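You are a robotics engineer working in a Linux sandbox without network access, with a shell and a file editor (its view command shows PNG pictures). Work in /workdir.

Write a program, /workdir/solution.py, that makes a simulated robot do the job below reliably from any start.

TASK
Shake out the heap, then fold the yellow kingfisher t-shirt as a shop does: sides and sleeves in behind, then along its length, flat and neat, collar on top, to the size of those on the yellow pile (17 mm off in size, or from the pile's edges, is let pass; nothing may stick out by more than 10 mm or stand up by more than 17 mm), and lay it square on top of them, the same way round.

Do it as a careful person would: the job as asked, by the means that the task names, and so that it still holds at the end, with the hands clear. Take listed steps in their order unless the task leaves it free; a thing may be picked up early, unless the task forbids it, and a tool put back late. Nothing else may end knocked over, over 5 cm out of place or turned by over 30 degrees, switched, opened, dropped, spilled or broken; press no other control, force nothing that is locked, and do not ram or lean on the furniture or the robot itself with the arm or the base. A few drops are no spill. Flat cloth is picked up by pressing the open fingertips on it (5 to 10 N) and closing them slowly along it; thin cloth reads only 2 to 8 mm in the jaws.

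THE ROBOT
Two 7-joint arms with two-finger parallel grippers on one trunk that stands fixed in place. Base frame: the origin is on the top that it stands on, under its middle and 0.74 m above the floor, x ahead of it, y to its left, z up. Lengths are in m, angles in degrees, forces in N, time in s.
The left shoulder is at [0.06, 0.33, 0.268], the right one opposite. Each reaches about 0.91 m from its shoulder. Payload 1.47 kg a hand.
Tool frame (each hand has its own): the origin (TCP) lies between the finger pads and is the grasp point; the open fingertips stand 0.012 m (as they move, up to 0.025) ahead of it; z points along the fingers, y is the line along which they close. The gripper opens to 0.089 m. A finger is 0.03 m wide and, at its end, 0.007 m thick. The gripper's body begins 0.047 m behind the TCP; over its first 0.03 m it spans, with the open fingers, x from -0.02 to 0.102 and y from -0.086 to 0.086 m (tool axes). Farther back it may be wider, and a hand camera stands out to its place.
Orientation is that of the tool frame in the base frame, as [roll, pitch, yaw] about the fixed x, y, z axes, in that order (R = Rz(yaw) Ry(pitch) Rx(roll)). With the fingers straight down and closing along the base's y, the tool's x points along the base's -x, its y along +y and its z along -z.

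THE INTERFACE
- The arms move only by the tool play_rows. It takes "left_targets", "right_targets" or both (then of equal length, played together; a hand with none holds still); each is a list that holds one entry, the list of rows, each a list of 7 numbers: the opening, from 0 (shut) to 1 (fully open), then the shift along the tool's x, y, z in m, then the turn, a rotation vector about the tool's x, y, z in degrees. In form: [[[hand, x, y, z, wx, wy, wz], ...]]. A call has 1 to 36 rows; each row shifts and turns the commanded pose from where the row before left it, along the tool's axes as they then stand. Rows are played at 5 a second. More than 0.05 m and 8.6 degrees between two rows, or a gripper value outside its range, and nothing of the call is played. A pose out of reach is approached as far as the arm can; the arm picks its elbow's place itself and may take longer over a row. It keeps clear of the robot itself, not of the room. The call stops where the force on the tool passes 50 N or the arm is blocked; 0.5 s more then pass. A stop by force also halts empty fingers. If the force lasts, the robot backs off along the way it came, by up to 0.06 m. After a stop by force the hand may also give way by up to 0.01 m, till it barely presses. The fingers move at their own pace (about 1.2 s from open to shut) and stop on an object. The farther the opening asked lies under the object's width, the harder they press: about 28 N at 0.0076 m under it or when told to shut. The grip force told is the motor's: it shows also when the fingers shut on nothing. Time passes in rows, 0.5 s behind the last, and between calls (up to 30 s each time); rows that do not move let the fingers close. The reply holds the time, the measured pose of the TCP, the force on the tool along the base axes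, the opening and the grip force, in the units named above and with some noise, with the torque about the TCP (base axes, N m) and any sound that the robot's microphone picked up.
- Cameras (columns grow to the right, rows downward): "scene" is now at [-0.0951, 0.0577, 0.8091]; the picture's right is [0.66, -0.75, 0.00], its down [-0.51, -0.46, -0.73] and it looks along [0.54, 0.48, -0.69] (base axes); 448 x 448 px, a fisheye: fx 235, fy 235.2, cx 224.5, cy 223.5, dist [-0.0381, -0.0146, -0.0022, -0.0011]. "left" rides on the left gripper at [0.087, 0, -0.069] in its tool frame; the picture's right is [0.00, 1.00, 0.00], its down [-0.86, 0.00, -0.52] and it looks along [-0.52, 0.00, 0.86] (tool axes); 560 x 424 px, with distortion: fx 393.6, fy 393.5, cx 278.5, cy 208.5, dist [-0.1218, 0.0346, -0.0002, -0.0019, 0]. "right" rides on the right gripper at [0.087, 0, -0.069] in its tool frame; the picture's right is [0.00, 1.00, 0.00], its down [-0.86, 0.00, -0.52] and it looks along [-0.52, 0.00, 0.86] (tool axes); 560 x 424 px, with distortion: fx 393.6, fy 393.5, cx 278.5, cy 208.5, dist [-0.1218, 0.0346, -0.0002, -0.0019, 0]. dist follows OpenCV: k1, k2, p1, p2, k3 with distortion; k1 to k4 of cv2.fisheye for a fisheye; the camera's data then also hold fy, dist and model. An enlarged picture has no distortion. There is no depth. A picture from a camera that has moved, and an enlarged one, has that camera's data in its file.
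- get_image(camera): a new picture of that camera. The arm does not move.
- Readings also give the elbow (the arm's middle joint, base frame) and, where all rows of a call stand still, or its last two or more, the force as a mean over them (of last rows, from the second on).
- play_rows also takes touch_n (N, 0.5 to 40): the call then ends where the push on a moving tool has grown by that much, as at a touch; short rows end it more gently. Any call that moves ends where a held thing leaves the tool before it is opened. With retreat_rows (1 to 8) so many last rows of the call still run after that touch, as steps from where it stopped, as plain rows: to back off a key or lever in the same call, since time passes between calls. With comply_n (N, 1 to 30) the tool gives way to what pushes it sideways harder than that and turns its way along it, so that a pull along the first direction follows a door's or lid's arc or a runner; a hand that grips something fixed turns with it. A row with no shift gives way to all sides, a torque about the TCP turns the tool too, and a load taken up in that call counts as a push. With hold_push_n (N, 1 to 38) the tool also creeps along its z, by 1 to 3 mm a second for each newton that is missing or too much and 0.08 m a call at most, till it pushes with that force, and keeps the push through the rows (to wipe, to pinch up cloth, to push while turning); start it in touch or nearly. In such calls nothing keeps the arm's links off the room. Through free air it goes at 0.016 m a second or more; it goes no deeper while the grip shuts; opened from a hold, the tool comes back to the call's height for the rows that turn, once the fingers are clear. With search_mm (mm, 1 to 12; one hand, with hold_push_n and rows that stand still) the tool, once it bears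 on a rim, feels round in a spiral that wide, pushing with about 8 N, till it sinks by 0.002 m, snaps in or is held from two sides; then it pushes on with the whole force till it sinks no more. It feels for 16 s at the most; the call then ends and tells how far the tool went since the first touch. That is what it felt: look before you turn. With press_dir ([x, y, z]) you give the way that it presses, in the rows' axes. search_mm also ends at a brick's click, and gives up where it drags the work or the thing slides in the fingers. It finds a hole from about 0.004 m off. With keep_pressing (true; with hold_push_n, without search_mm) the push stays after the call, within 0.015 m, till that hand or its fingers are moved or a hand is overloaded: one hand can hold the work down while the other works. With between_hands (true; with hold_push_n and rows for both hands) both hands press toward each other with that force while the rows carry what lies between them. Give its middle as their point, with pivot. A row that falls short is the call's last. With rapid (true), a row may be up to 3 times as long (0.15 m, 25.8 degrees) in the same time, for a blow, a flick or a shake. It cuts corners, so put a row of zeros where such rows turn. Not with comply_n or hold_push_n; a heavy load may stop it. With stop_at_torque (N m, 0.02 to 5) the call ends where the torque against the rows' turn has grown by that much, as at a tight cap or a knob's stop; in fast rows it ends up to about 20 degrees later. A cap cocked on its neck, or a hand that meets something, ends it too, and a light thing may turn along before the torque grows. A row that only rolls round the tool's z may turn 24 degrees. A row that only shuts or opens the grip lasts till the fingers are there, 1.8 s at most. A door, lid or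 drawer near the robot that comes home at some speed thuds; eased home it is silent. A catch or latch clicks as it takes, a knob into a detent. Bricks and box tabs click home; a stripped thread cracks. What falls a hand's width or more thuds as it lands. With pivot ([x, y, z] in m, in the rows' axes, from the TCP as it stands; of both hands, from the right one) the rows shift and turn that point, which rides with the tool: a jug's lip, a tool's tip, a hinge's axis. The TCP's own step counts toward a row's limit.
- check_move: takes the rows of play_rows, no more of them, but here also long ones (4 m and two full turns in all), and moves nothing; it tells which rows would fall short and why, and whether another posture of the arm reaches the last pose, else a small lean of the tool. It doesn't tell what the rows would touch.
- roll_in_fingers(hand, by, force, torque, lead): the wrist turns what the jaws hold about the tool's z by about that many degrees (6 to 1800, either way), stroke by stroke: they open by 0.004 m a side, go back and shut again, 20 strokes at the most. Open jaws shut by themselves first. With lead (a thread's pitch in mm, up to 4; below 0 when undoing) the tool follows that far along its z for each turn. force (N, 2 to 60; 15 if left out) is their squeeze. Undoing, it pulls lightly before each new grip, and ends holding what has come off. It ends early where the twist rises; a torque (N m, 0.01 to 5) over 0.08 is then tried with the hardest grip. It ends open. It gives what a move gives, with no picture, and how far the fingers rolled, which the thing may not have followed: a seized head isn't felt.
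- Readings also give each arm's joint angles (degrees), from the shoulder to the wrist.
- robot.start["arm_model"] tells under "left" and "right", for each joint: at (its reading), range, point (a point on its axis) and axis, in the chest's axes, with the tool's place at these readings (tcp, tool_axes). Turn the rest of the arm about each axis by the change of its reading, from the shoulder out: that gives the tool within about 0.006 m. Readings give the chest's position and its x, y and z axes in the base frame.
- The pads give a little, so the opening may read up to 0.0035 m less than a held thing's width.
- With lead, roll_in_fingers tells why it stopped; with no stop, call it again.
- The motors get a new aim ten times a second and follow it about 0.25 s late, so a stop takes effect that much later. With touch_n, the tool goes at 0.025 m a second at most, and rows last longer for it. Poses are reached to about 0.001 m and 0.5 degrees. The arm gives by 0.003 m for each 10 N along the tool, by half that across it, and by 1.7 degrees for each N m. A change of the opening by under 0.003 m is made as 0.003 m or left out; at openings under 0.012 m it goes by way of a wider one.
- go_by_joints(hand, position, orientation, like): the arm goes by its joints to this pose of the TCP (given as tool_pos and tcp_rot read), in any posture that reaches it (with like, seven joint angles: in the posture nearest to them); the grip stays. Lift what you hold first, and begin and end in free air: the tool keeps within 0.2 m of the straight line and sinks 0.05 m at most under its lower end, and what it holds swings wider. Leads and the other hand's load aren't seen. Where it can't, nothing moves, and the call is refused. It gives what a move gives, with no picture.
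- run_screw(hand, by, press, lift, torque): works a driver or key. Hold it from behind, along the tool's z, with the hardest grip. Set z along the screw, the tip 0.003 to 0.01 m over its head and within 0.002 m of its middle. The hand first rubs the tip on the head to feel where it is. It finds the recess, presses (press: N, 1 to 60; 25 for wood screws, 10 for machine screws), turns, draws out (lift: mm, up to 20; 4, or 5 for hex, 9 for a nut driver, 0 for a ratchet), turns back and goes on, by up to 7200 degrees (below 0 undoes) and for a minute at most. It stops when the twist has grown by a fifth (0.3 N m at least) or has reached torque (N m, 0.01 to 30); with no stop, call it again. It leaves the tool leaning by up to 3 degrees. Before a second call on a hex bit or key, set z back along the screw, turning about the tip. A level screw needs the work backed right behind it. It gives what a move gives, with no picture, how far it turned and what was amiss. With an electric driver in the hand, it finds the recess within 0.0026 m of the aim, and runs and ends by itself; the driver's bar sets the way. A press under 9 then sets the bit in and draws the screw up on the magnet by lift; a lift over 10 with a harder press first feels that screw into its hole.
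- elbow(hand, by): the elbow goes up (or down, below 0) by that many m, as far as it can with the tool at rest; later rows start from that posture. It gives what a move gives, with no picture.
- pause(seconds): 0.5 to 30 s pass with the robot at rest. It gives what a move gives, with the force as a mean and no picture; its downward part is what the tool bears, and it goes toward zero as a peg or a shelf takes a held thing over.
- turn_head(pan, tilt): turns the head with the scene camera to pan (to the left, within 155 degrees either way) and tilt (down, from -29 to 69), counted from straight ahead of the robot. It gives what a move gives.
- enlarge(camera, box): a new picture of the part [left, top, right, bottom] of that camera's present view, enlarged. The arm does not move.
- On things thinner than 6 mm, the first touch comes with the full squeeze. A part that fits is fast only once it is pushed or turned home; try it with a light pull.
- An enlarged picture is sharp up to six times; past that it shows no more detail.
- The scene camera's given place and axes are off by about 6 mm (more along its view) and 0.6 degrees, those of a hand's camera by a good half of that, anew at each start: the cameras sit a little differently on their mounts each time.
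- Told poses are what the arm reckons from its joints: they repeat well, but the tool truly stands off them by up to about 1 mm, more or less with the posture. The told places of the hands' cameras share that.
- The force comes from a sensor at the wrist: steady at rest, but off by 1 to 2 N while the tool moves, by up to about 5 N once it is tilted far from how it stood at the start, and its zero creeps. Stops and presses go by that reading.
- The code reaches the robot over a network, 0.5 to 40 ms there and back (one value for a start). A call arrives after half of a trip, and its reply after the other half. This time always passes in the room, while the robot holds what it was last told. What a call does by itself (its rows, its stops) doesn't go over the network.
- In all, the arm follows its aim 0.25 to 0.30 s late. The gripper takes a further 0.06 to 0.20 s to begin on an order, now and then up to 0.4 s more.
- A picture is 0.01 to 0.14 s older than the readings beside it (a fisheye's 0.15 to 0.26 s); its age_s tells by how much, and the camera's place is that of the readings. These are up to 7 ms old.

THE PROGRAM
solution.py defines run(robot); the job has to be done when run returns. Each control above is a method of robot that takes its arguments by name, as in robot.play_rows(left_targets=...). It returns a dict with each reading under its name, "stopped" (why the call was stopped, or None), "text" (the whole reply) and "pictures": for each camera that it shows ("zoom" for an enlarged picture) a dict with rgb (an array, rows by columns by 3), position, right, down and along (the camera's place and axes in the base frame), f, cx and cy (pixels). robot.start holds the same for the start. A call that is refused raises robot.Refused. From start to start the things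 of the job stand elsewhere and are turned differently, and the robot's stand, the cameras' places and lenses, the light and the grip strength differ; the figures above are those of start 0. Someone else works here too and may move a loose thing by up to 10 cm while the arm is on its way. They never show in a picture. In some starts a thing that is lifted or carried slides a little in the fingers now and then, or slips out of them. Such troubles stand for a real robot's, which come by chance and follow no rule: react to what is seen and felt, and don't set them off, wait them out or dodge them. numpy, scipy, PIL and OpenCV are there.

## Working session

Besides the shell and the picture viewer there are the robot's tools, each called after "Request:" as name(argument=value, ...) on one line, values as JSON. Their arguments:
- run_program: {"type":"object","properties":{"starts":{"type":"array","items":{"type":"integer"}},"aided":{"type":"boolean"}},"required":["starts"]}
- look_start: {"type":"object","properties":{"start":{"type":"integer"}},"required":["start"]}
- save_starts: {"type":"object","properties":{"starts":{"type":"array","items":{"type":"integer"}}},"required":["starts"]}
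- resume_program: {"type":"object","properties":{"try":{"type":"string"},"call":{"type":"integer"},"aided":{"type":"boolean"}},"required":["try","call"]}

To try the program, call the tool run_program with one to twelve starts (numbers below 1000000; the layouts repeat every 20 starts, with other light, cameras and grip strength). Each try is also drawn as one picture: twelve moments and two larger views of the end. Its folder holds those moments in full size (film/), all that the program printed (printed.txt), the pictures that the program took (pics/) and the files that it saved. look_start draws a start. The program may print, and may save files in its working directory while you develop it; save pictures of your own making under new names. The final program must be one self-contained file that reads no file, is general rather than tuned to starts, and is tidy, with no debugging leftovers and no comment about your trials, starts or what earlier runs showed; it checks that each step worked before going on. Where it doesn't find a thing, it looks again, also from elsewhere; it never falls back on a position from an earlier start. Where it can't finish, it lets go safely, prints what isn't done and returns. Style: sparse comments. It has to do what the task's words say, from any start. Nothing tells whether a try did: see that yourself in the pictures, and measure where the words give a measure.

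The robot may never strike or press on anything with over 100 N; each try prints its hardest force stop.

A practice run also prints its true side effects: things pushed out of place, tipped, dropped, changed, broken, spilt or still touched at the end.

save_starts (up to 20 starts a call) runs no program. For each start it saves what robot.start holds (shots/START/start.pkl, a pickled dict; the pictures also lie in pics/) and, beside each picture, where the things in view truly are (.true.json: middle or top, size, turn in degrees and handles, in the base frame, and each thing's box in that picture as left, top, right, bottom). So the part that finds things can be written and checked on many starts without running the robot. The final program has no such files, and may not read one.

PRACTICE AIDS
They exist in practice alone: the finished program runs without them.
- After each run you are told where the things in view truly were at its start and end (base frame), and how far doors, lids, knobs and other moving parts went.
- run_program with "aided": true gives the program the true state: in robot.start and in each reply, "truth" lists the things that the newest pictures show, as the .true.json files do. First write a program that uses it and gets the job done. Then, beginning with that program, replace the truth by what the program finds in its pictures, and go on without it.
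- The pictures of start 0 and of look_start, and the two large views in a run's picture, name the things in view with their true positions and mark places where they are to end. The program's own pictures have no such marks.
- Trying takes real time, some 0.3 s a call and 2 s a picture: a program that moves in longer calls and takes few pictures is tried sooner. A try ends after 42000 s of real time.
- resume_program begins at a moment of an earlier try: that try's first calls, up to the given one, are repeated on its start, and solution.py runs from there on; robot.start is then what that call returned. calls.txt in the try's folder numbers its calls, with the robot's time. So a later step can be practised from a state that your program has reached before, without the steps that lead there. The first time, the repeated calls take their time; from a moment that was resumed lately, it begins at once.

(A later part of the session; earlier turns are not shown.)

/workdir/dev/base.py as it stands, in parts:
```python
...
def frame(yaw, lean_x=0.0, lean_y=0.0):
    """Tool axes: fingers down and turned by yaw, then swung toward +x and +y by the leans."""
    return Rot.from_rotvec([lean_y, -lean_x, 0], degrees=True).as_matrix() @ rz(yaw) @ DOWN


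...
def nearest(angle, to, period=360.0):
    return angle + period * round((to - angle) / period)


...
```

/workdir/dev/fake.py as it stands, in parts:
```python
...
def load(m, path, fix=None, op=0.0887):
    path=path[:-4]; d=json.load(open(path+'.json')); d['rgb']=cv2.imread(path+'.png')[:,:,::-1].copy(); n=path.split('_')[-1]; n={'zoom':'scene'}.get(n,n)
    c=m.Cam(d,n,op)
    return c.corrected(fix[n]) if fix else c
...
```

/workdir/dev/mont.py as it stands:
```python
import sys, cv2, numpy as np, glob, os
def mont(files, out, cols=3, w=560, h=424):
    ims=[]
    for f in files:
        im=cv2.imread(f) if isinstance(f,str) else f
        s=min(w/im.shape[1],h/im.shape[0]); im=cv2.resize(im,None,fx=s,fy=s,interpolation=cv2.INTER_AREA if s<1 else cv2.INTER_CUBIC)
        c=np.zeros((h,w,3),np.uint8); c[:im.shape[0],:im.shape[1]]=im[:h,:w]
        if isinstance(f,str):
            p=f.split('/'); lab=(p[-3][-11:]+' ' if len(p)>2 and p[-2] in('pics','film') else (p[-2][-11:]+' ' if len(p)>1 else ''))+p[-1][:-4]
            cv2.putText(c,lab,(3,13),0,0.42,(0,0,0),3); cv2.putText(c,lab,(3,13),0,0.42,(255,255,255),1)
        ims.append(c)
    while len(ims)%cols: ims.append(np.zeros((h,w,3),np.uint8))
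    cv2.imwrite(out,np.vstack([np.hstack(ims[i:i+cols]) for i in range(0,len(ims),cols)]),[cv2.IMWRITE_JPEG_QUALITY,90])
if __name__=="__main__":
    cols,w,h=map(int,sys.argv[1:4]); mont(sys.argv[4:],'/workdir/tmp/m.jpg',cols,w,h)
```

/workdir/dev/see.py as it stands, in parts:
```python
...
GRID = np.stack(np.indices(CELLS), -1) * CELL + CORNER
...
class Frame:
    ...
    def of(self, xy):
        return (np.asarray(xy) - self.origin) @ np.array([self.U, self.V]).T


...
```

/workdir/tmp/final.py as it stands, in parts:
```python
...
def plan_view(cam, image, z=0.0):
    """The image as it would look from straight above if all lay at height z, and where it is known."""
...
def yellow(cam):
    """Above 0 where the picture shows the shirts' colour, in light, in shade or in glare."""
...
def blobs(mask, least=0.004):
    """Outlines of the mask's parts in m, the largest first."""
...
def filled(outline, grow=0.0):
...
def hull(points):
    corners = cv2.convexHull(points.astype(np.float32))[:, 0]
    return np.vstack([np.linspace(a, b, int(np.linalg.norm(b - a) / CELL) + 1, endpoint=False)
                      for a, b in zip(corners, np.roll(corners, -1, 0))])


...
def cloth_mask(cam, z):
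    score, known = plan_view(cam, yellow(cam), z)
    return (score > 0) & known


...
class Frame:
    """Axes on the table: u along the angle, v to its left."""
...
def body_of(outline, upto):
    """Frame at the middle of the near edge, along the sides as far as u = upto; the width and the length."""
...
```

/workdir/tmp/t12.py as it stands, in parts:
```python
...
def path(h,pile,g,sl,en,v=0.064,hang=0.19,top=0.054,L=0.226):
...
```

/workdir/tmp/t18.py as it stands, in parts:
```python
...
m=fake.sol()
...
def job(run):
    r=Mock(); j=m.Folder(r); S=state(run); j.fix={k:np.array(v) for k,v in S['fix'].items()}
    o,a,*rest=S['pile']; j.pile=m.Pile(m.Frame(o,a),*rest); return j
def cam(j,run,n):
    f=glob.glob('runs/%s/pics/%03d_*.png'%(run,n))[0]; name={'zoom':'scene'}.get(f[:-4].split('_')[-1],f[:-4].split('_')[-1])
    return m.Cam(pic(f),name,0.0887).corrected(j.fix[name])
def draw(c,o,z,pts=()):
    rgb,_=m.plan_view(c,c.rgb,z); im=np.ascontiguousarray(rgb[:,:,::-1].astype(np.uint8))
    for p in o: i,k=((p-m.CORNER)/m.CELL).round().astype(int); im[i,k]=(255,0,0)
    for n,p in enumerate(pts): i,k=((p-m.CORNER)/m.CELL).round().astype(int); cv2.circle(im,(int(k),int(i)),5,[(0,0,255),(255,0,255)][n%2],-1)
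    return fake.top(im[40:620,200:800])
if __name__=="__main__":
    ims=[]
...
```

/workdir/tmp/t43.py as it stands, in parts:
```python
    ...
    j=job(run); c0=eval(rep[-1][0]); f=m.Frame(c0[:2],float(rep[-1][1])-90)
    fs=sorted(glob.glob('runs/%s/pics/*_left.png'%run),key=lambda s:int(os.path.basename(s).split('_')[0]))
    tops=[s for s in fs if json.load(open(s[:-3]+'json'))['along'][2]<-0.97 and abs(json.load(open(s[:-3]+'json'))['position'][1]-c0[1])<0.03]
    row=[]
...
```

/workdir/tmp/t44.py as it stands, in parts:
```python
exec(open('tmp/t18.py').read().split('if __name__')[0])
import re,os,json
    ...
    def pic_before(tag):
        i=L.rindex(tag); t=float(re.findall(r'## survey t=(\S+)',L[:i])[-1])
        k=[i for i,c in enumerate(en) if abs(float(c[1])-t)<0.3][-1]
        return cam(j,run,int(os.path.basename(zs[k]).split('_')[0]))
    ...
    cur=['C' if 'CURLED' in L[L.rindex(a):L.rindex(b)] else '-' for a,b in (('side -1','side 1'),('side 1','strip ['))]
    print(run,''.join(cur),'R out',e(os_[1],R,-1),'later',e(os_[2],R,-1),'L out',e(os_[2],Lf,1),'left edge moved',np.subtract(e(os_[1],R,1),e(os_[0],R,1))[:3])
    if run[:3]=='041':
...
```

View /workdir/tmp/m.jpg

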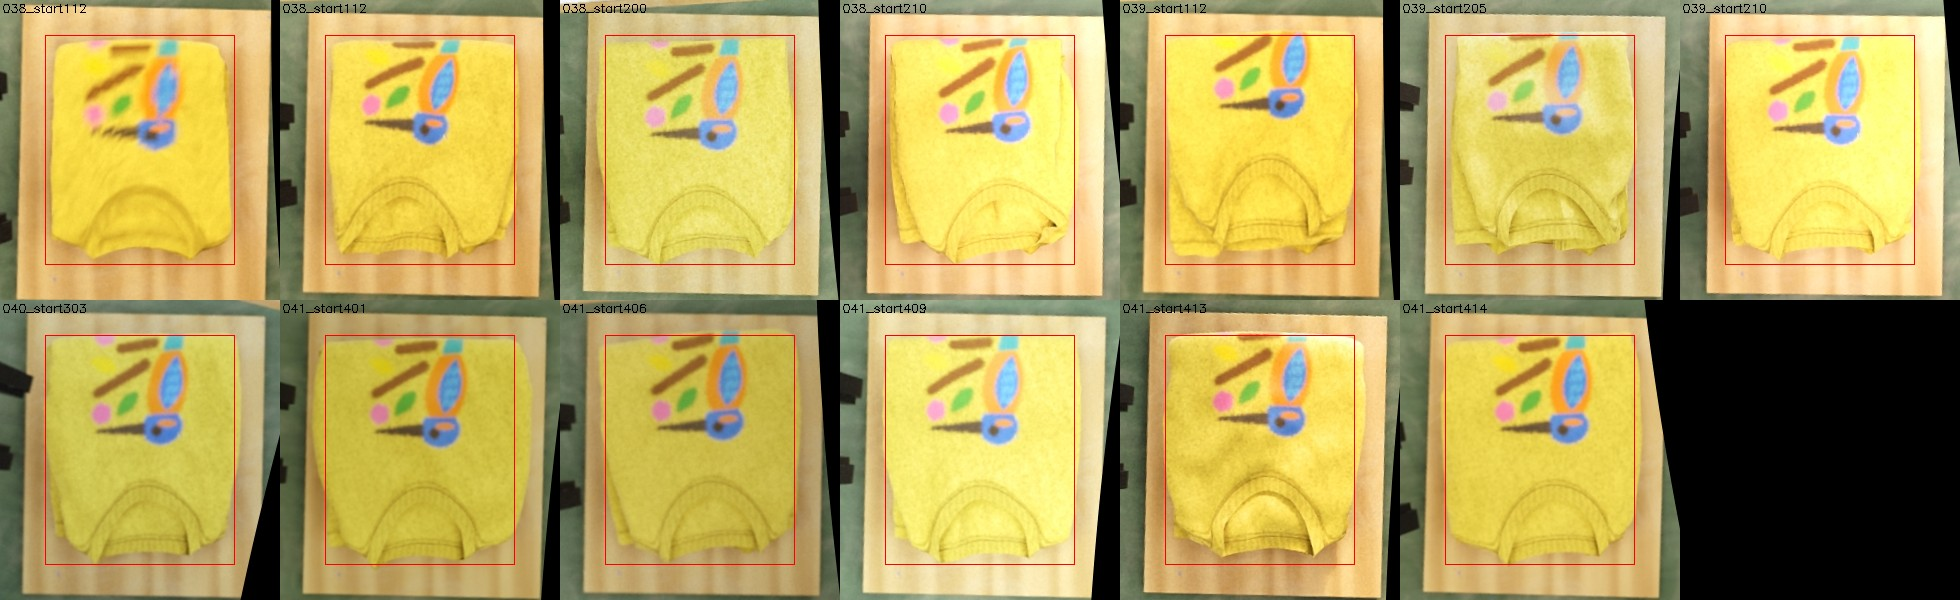

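```bash
cd /workdir && sed -i 's/k=\[i for i,c in enumerate(en) if abs(float(c\[1\])-t)<0.3\]\[-1\]/k=int(np.argmin([abs(float(c[1])-t) for c in en]))/' tmp/t44.py && python3 tmp/t44.py runs/038_* runs/039_* runs/040_* runs/041_*
```

```text
038_start112 CC R out [-6, -1, 6, 9, 12, 12] later [-8, -1, 6, 9, 12, 13] L out [1, 3, 5, 1, 0, -3] left edge moved [-2 -1  0]
038_start200 C- R out [-4, -2, -3, -4, 0, -1] later [-3, -2, -3, -5, -1, -2] L out [4, 8, 11, 11, 12, 11] left edge moved [0 0 0]
038_start210 -- R out [0, 2, -3, 5, 10, 11] later [0, 2, -3, 5, 11, 12] L out [-3, 0, 0, -1, 1, -4] left edge moved [1 0 0]
039_start112 -- R out [-5, -1, 5, 0, 1, 6] later [-6, -1, 4, 0, 6, 10] L out [-4, 0, 2, 2, 3, 1] left edge moved [ 0 -1 -1]
039_start205 CC R out [-1, 3, -1, -4, -3, -2] later [-4, 0, -2, -5, -3, -3] L out [-7, -6, -5, -3, 0, -2] left edge moved [ 0  0 -1]
039_start210 -C R out [-3, 1, 4, -1, -4, -7] later [-6, -1, 2, -3, -4, -7] L out [0, 4, 3, 2, 1, -5] left edge moved [-2 -2 -1]
040_start302 -- R out [4, 4, 5, 4, 5, 4] later [4, 4, 4, 4, 5, 4] L out [-3, -3, -2, -2, 0, -1] left edge moved [-1 -1  0]
040_start303 -- R out [1, 1, 2, -1, -4, -7] later [2, 2, 2, -1, -4, -7] L out [-5, -1, 0, -1, -5, -7] left edge moved [-1 -1 -1]
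040_start304 -- R out [1, 8, 10, 5, 6, 5] later [0, 8, 10, 6, 9, 8] L out [-2, -1, 1, 3, 3, 1] left edge moved [ 0 -1  0]
041_start401 C- R out [0, 3, 8, 8, 9, 9] later [-1, 3, 8, 8, 9, 9] L out [3, 9, 17, 19, 16, 5] left edge moved [ 0 -1  0]
041_start406 -- R out [-5, -2, 3, -2, -2, -4] later [-6, -3, 2, -1, -1, -4] L out [2, 5, 8, 5, 3, -4] left edge moved [-1 -1 -1]
041_start409 -C R out [3, 9, 9, 8, 6, 4] later [4, 9, 9, 8, 7, 5] L out [-4, -1, 3, 6, 7, 1] left edge moved [0 0 1]
041_start413 -- R out [2, 4, 6, 2, 4, 2] later [1, 4, 6, 2, 4, 1] L out [-2, -3, -2, 0, 0, -3] left edge moved [0 0 0]
041_start414 -- R out [-1, 0, 0, -2, -4, -3] later [0, 1, 0, -2, -4, -2] L out [-1, 2, 2, 2, 3, 0] left edge moved [-1  0  0]
```

View /workdir/tmp/m.jpg

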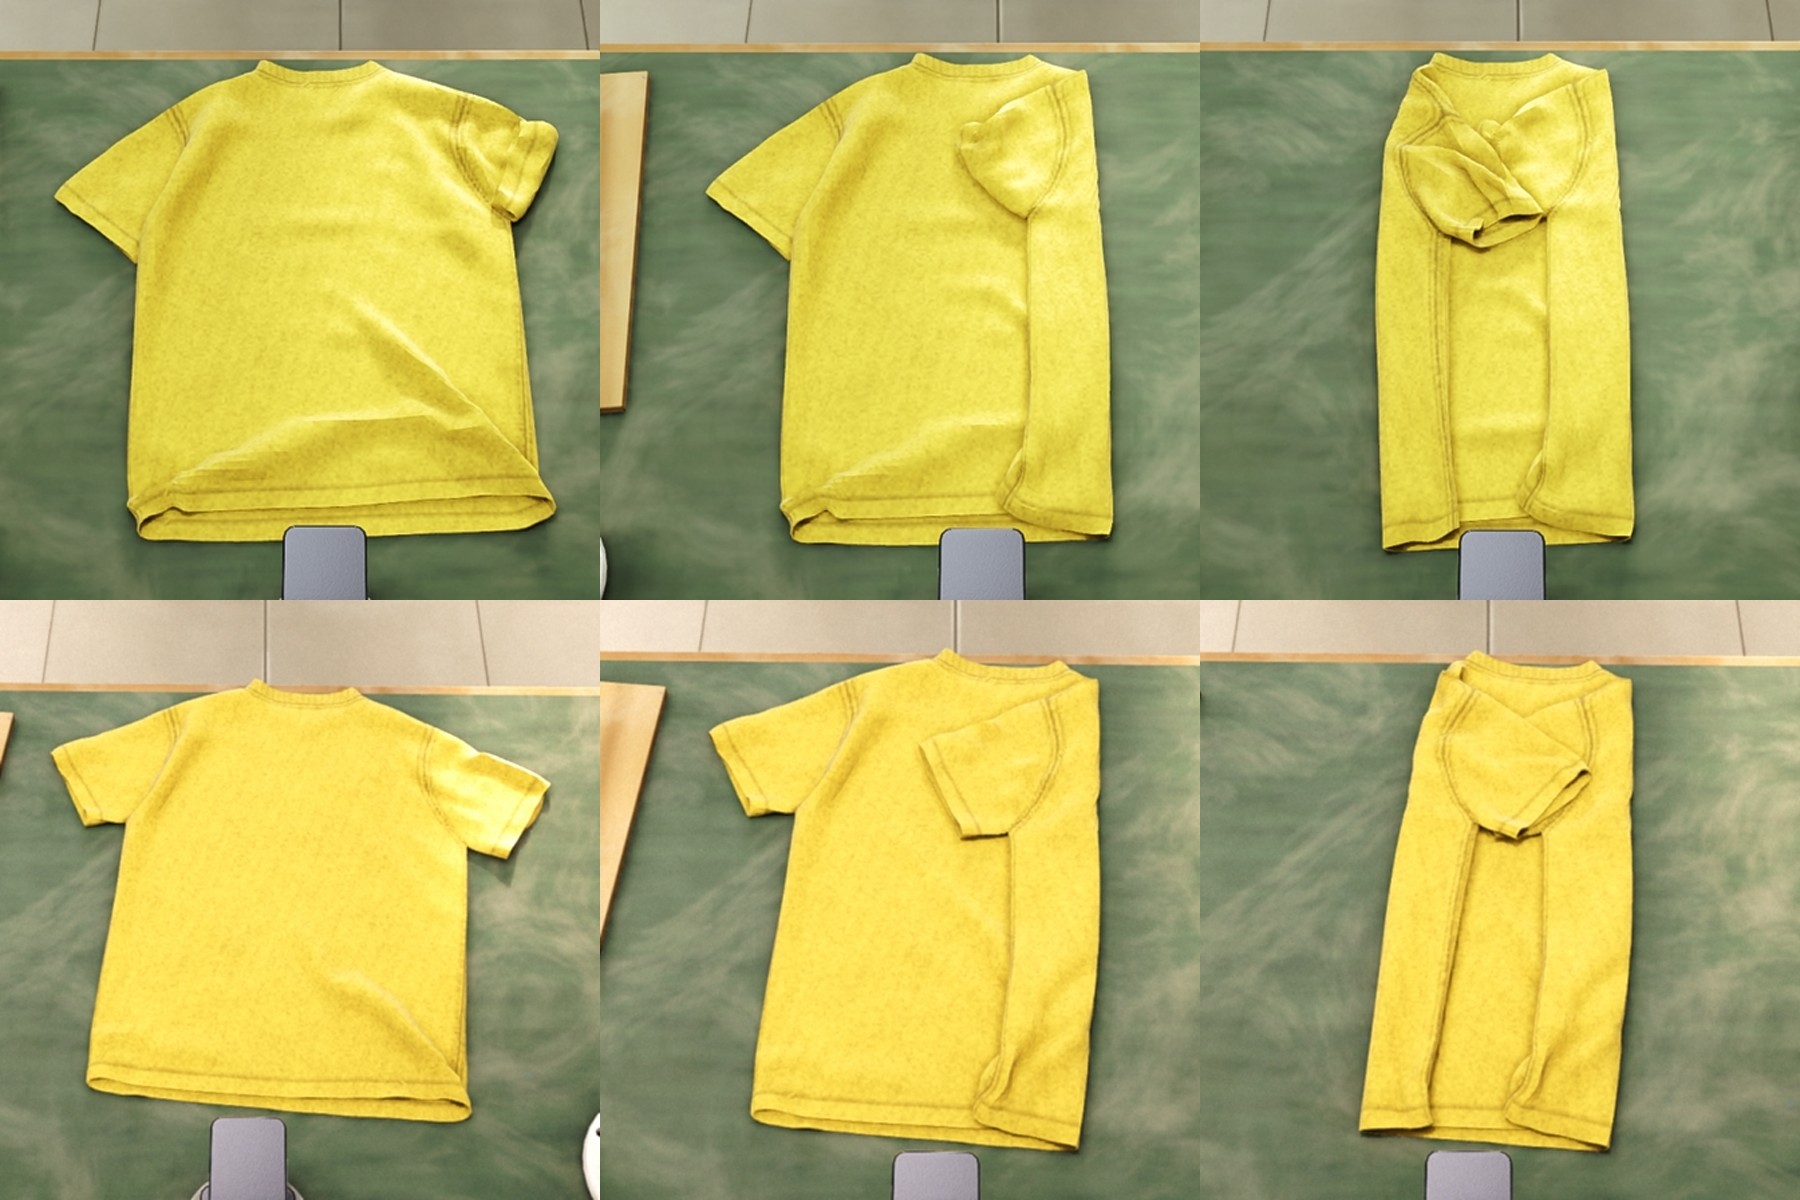

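```bash
cd /workdir && python3 - <<'E'
s=open('tmp/t44.py').read()
a=s.index("    print(run,''.join(cur)")
s=s[:a]+'''    f,w,l=m.body_of(os_[0],0.22)
    for k,(sg,ln,o) in enumerate(((-1,R,os_[1]),(1,Lf,os_[2]))):
        uv=f.of(os_[k]); g=m.body_of(os_[k],0.22)[0]; c=f.of(os_[k][np.argmax(g.of(os_[k])@(0.25,sg))])
        d=np.array([l-c[0],sg*c[1]-0.05])
        rows.append((np.degrees(np.arctan2(*d)),run,sg,cur[k],round(1000*np.hypot(*d)),(1000*d).round(),e(o,ln,sg)))
for r in sorted(rows,key=lambda r:(r[3],r[0])): print('%.1f'%r[0],*r[1:])
'''
s=s.replace("ims=[]","rows=[]")
open('tmp/t45.py','w').write(s)
E
python3 tmp/t45.py runs/038_* runs/039_* runs/040_* runs/041_*
```

```text
26.3 040_start302 1 - 207 [ 92. 186.] [-3, -3, -2, -2, 0, -1]
27.2 041_start413 -1 - 228 [104. 203.] [2, 4, 6, 2, 4, 2]
27.6 041_start406 -1 - 214 [ 99. 190.] [-5, -2, 3, -2, -2, -4]
28.9 041_start414 1 - 222 [108. 194.] [-1, 2, 2, 2, 3, 0]
29.1 039_start210 -1 - 218 [106. 191.] [-3, 1, 4, -1, -4, -7]
29.3 040_start302 -1 - 225 [110. 196.] [4, 4, 5, 4, 5, 4]
29.4 041_start406 1 - 226 [111. 197.] [2, 5, 8, 5, 3, -4]
29.6 040_start304 -1 - 214 [106. 186.] [1, 8, 10, 5, 6, 5]
29.9 041_start414 -1 - 199 [ 99. 172.] [-1, 0, 0, -2, -4, -3]
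29.9 038_start210 1 - 213 [106. 185.] [-3, 0, 0, -1, 1, -4]
30.2 041_start413 1 - 218 [109. 188.] [-2, -3, -2, 0, 0, -3]
30.4 040_start303 -1 - 225 [114. 194.] [1, 1, 2, -1, -4, -7]
30.7 040_start303 1 - 230 [117. 198.] [-5, -1, 0, -1, -5, -7]
30.9 041_start409 -1 - 228 [117. 195.] [3, 9, 9, 8, 6, 4]
31.8 040_start304 1 - 228 [120. 193.] [-2, -1, 1, 3, 3, 1]
32.3 039_start112 1 - 221 [118. 186.] [-4, 0, 2, 2, 3, 1]
33.9 039_start112 -1 - 227 [126. 188.] [-5, -1, 5, 0, 1, 6]
35.8 038_start200 1 - 229 [134. 186.] [4, 8, 11, 11, 12, 11]
37.6 041_start401 1 - 232 [141. 184.] [3, 9, 17, 19, 16, 5]
42.8 038_start210 -1 - 240 [163. 176.] [0, 2, -3, 5, 10, 11]
28.4 041_start401 -1 C 180 [ 86. 159.] [0, 3, 8, 8, 9, 9]
28.5 038_start112 -1 C 176 [ 84. 154.] [-6, -1, 6, 9, 12, 12]
30.1 039_start205 -1 C 177 [ 89. 153.] [-1, 3, -1, -4, -3, -2]
30.4 041_start409 1 C 172 [ 87. 148.] [-4, -1, 3, 6, 7, 1]
32.1 039_start205 1 C 175 [ 93. 148.] [-7, -6, -5, -3, 0, -2]
33.9 038_start112 1 C 156 [ 87. 130.] [1, 3, 5, 1, 0, -3]
34.9 038_start200 -1 C 189 [108. 155.] [-4, -2, -3, -4, 0, -1]
35.6 039_start210 1 C 185 [108. 151.] [0, 4, 3, 2, 1, -5]
```

```bash
cd /workdir && cat > tmp/t46.py <<'E'
exec(open('tmp/t18.py').read().split('if __name__')[0])
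import re,os,json
ims=[]
for run in sys.argv[1:]:
    run=run.replace('runs/','')
    try: j=job(run)
    except Exception: continue
    c0=j.pile.frame.origin
    fs=sorted(glob.glob('runs/%s/pics/*_left.png'%run),key=lambda s:int(os.path.basename(s).split('_')[0]))
    tops=[s for s in fs if json.load(open(s[:-3]+'json'))['along'][2]<-0.97 and np.linalg.norm(np.array(json.load(open(s[:-3]+'json'))['position'][:2])-c0)<0.035]
    if not tops: continue
    c=cam(j,run,int(os.path.basename(tops[0]).split('_')[0])); z=0.048
    o=[o for o in m.blobs(m.cloth_mask(c,z),0.01) if np.linalg.norm(o.mean(0)-c0)<0.1][0]
    h=m.hull(o); middle,(a,b),angle=cv2.minAreaRect(h.astype(np.float32)); f=m.Frame(middle,m.nearest(angle+90*(b>a),0,180))
    out=[]
    for oo in (h,o):
        u=f.of(m.GRID[m.filled(oo)])[:,0]; out+=[(u<u.min()+0.02).sum(),(u>u.max()-0.02).sum()]
    rgb,_=m.plan_view(c,c.rgb,z); uv=f.of(m.GRID); r,g,b=np.moveaxis(rgb,-1,0)
    blue=(b>1.3*r)&(b>g)&(b>60)&m.filled(h)
    print(run,round(f.angle,1),'hull',out[0]/out[1],'raw',out[2]/out[3],'blue',blue.sum(),uv[blue].mean(0).round(3), len(blue))
    if '411' in run or '409' in run: ims+= [np.ascontiguousarray(c.rgb[:,:,::-1]),draw(c,o,z) if 0 else cv2.cvtColor((m.yellow(c)>0).astype(np.uint8)*255,cv2.COLOR_GRAY2BGR)]
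mont.mont(ims,'tmp/m.jpg',2,700,530)
E
python3 tmp/t46.py runs/03[0-389]_* runs/04*_*
```

```text
030_start0 -3.2 hull 0.9073064340239912 raw 0.7632541133455211 blue 1208 [ 0.041 -0.021] 700
030_start1 6.7 hull 0.8953367875647669 raw 0.7295434969853575 blue 1078 [ 0.037 -0.02 ] 700
030_start5 4.4 hull 0.9327445652173914 raw 0.777450567942785 blue 998 [ 0.037 -0.019] 700
031_start2 5.9 hull 0.904292751583392 raw 0.766432953549518 blue 998 [ 0.038 -0.021] 700
031_start4 -5.5 hull 0.900307272106521 raw 0.7660119555935099 blue 1021 [ 0.037 -0.021] 700
031_start6 -3.1 hull 0.9052704099207716 raw 0.7635048915355168 blue 973 [ 0.037 -0.021] 700
031_start7 0.0 hull 0.9128378378378378 raw 0.7568152315015145 blue 889 [ 0.036 -0.019] 700
032_start10 -5.4 hull 0.9194699286442406 raw 0.7890295358649789 blue 885 [ 0.037 -0.021] 700
032_start2 4.2 hull 0.9847841472045293 raw 0.8925876608965824 blue 990 [ 0.038 -0.019] 700
032_start3 14.6 hull 0.8863093205872311 raw 0.7160963244613435 blue 936 [ 0.037 -0.02 ] 700
032_start6 -3.6 hull 0.8985105645999307 raw 0.732484076433121 blue 963 [ 0.037 -0.02 ] 700
033_start10 -5.4 hull 0.9249146757679181 raw 0.7909319899244333 blue 889 [ 0.037 -0.02 ] 700
033_start12 -1.8 hull 0.8763893566857528 raw 0.6868852459016394 blue 1027 [ 0.038 -0.02 ] 700
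033_start3 14.0 hull 0.9243668720054757 raw 0.7677664974619289 blue 944 [ 0.037 -0.02 ] 700
033_start4 -5.4 hull 0.9003436426116839 raw 0.7502113271344041 blue 1022 [ 0.037 -0.02 ] 700
038_start112 -1.7 hull 0.8693754197447952 raw 0.6997955010224949 blue 955 [ 0.038 -0.02 ] 700
038_start200 -3.3 hull 0.8449270444519851 raw 0.6746688741721855 blue 1006 [ 0.038 -0.021] 700
038_start204 -4.8 hull 0.8832365995220212 raw 0.7187761944677284 blue 1029 [ 0.037 -0.021] 700
038_start210 -5.3 hull 0.9234218696102104 raw 0.7671691792294807 blue 865 [ 0.036 -0.02 ] 700
039_start112 -1.0 hull 0.85 raw 0.6873714520773344 blue 956 [ 0.037 -0.021] 700
039_start204 -4.7 hull 0.8926014319809069 raw 0.7511559478772594 blue 1032 [ 0.037 -0.021] 700
039_start205 5.5 hull 0.9755483638978785 raw 0.8150807899461401 blue 927 [ 0.038 -0.02 ] 700
039_start210 -5.4 hull 0.9090597117364447 raw 0.7256857855361596 blue 862 [ 0.036 -0.019] 700
040_start302 5.6 hull 0.8649948471315699 raw 0.6972245584524811 blue 1031 [ 0.038 -0.021] 700
040_start303 14.6 hull 0.907103825136612 raw 0.7366185216652507 blue 1203 [ 0.038 -0.021] 700
040_start304 -5.6 hull 0.9281068127353646 raw 0.7823679727427598 blue 981 [ 0.037 -0.021] 700
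040_start308 -2.7 hull 0.9088145896656535 raw 0.77375 blue 1009 [ 0.037 -0.02 ] 700
041_start401 5.3 hull 0.9608318890814558 raw 0.855565371024735 blue 1039 [ 0.037 -0.019] 700
041_start406 -3.0 hull 0.8665754361956893 raw 0.7447175506683915 blue 1026 [ 0.038 -0.021] 700
041_start409 5.7 hull 0.9353846153846154 raw 0.7777309152256432 blue 1033 [ 0.037 -0.02 ] 700
041_start411 -0.8 hull 1.031890660592255 raw 1.0248868778280542 blue 786 [ 0.038 -0.02 ] 700
041_start413 4.2 hull 0.9759166067577283 raw 0.82358195623046 blue 904 [ 0.038 -0.02 ] 700
041_start414 -9.5 hull 0.9277190589839754 raw 0.7849372384937239 blue 1005 [ 0.037 -0.02 ] 700
```

View /workdir/tmp/m.jpg

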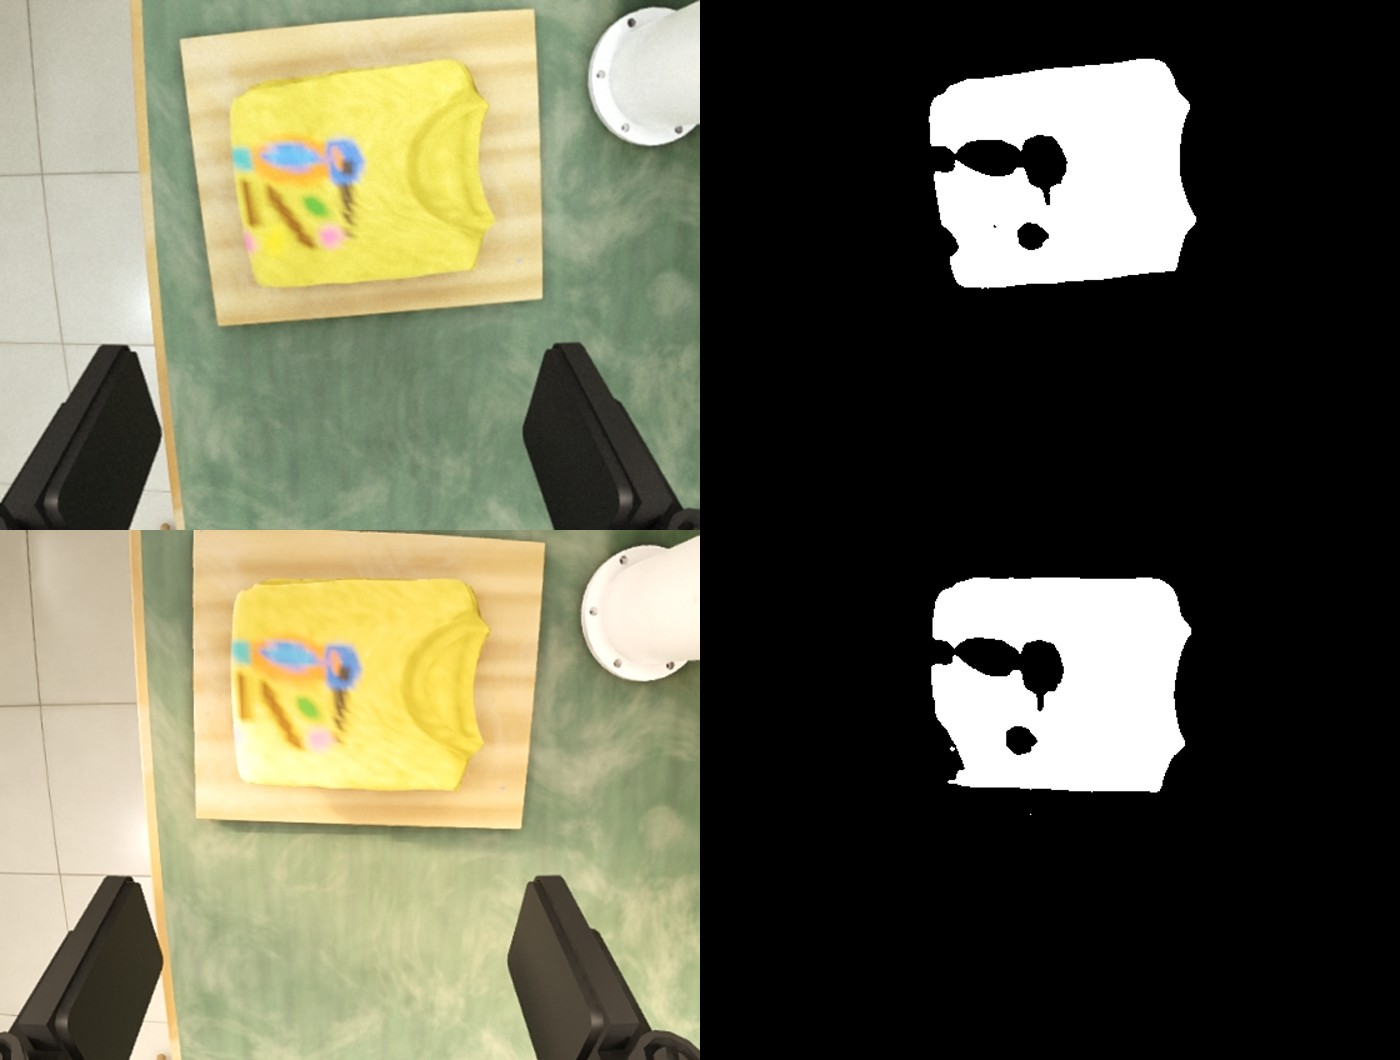

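```bash
cd /workdir && grep -n "STOPPED clock: 118" -B8 -A50 runs/041_start413/log.txt | grep -v STATE | cut -c1-220 | head -80; ls runs/041_start413/pics/*.png | sed -n 28,44p | xargs -n1 basename | tr '\n' ' '; grep -A2 "^## shut" runs/041_*/log.txt | grep -E "  [lr] " | sed -E 's/.*start([0-9]+).*-    ([lr]) (\[[^]]*\]).*F (\[[^]]*\]).*\[([^]]*)\]$/\1 \2 \3 \4 \5/' | awk -F'[][]' '{split($4,a,","); if (a[3]>18) print}'
```

```text
68-hem misfit 0.1
69-shy 0.0077713104919967455
70-   rooms [-0.002  0.021  0.085] links 0.085
71-stage room -0.002 {'left': ([28.0, -40.0, 25.0, 162.0, 19.0, 57.0, 38.0], (-179.99999999999994)), 'right': ([48.0, 39.0, 0.0, 75.0, -0.0, 66.0, 47.0], (0.0))}
72-## pressed t=116.6 real=528 
73-    l [0.1985, 0.1488, 0.0261] [181.0, 0.0, -3.0] F [-0.2, -0.1, 2.9] op 0.0333 0.3 elb -0.0063 
74-    r [0.4962, 0.1466, 0.0262] [181.0, 0.0, -3.0] F [-0.2, -0.3, 1.8] op 0.0307 0.3 elb 0.2321 
75-    T [[0.508, 0.148, 0.004], [0.193, 0.146, 0.002], [0.183, -0.106, 0.007], [0.526, -0.126, 0.001]] neck [0.324, -0.168, 0.002] open 0.75 top 0.036
76:STOPPED clock: 118.4
77-left_tool_pos: [0.1988, 0.1404, 0.0268]
78-left_tcp_rot: [176.7, -0.1, 1.1]
79-left_ft_force: [0.4, 1.0, 4.5]
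80-left_wrist_torque: [-0.03, 0.02, 0.01]
81-left_opening: 0.0096
82-left_grasp_force: 0.0
83-left_joint angles: [34.7, -20.2, 28.2, 177.0, 31.8, 20.8, 32.9]
84-left_elbow: [-0.001, 0.3421, 0.559]
85-right_tool_pos: [0.4965, 0.1409, 0.027]
86-right_tcp_rot: [176.8, 0.0, 0.9]
87-right_ft_force: [-0.4, -0.9, 1.9]
88-right_wrist_torque: [0.04, -0.04, 0.01]
89-right_opening: 0.0106
90-right_grasp_force: 0.2
91-right_joint angles: [48.0, 49.1, -0.2, 77.9, -2.5, 55.4, 48.4]
92-right_elbow: [0.231, -0.1402, 0.4201]
93-left joints allow a turn about the tool's z of: [270.0, -30.0]
94-right joints allow a turn about the tool's z of: [150.0, -250.0]
95-chest position: [-0.0001, 0.0001, 0.268]
96-chest axes: [[1.0, 0.0, 0.0], [0.0, 1.0, 0.0], [0.0, 0.0, 1.0]]
97-head pan, tilt: [-0.1, 62.1]
98-stops so far: 1, the hardest at 50 N
99-stopped in row 6 (left hand): the force on the tool passed its limit at 50 N (the readings are from after the stop); the commanded pose is now the measured one
100-## shut t=119.8 real=565 
101-    l [0.1999, 0.1326, 0.0266] [181.0, 0.0, -3.0] F [0.8, 1.5, 7.5] op 0.0026 10.5 elb 0.004 [33.8, -18.6, 29.7, 175.7, 30.6, 20.3, 34.8]
102-    r [0.4955, 0.1333, 0.0267] [181.0, 0.0, -3.0] F [-0.5, 0.6, 4.6] op 0.0036 27.7 elb 0.23 [47.5, 47.3, -0.1, 81.3, -2.5, 53.2, 47.8]
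103-    T [[0.507, 0.133, 0.01], [0.196, 0.132, 0.002], [0.181, -0.105, 0.007], [0.526, -0.126, 0.001]] neck [0.324, -0.168, 0.002] open 0.75 top 0.036
104-print share 0.012898866742421916
105-## hem laid t=132.3 real=716 
106-    l [0.1373, 0.1341, 0.03] [89.0, -35.0, 1.0] F [-0.8, -0.3, -0.2] op 0.0026 10.3 elb 0.086 
107-    r [0.1315, -0.1621, 0.0302] [89.0, -35.0, 1.0] F [-0.3, 0.0, 0.5] op 0.0033 27.9 elb 0.0728 
108-    T [[0.121, -0.173, 0.015], [0.124, 0.137, 0.009], [0.425, 0.212, 0.006], [0.421, -0.252, 0.013]] neck [0.514, -0.018, 0.002] open 0.92 top 0.025
109-wood scene 0.117
110-## survey t=142.0 real=753 
111-    l [0.3997, 0.471, 0.3002] [180.0, -0.0, -0.0] F [0.3, 0.2, -0.2] op 0.032 0.1 elb 0.0051 
112-    r [0.4007, -0.4699, 0.3007] [180.0, 0.0, 0.0] F [-0.6, 0.0, -0.1] op 0.0323 0.1 elb 0.0052 
113-    T [[0.118, -0.17, 0.028], [0.135, 0.136, 0.012], [0.425, 0.212, 0.006], [0.421, -0.252, 0.013]] neck [0.514, -0.018, 0.002] open 0.93 top 0.028
114-flat? [ 0.1116 -0.0089] -2.3 0.3197 0.4137 0.0079
115-hem misfit 0.15
116-shy 0.0077713104919967455
117-   rooms [-0.009 -0.014  0.063] links 0.063
118-stage room -0.014 {'left': ([28.0, -40.0, 25.0, 162.0, 19.0, 57.0, 126.0], (0.0)), 'right': ([105.0, -56.0, -50.0, 160.0, -42.0, 70.0, -1.0], (180.0))}
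119-SHORT 0.036 ['left hand out of reach, approached as far as the arm can: row 1 (row 1: joint 4, 7 at its end (1 is at the shoulder); short by 0.007 m and 1.0 degrees)']
120-STOPPED clock: 153.3
121-left_tool_pos: [0.1208, 0.1358, 0.0604]
122-left_tcp_rot: [177.0, -0.4, 89.6]
123-left_ft_force: [0.4, 0.1, 0.1]
124-left_wrist_torque: [-0.02, 0.05, 0.0]
125-left_opening: 0.032
126-left_grasp_force: 0.0
091_zoom.png 093_left.png 094_right.png 100_zoom.png 108_scene.png 109_zoom.png 114_zoom.png 116_scene.png 122_scene.png 123_zoom.png 125_left.png 131_zoom.png 133_left.png 134_right.png 141_zoom.png 148_scene.png 149_zoom.png 409 r [0.2724, -0.0988, 0.0294] [-5.7, -1.4, 19.8] 20.5, -6.1, 25.2, 168.0, -28.3, 7.4, 146.9
413 r [0.2717, -0.0808, 0.0289] [-9.4, -14.5, 31.9] -7.1, -6.4, 58.3, 167.1, -16.2, 4.8, -38.2
414 r [0.2737, -0.0838, 0.0297] [-5.9, -15.4, 27.3] -6.6, -7.0, 57.4, 167.2, -17.1, 5.3, -34.9
```

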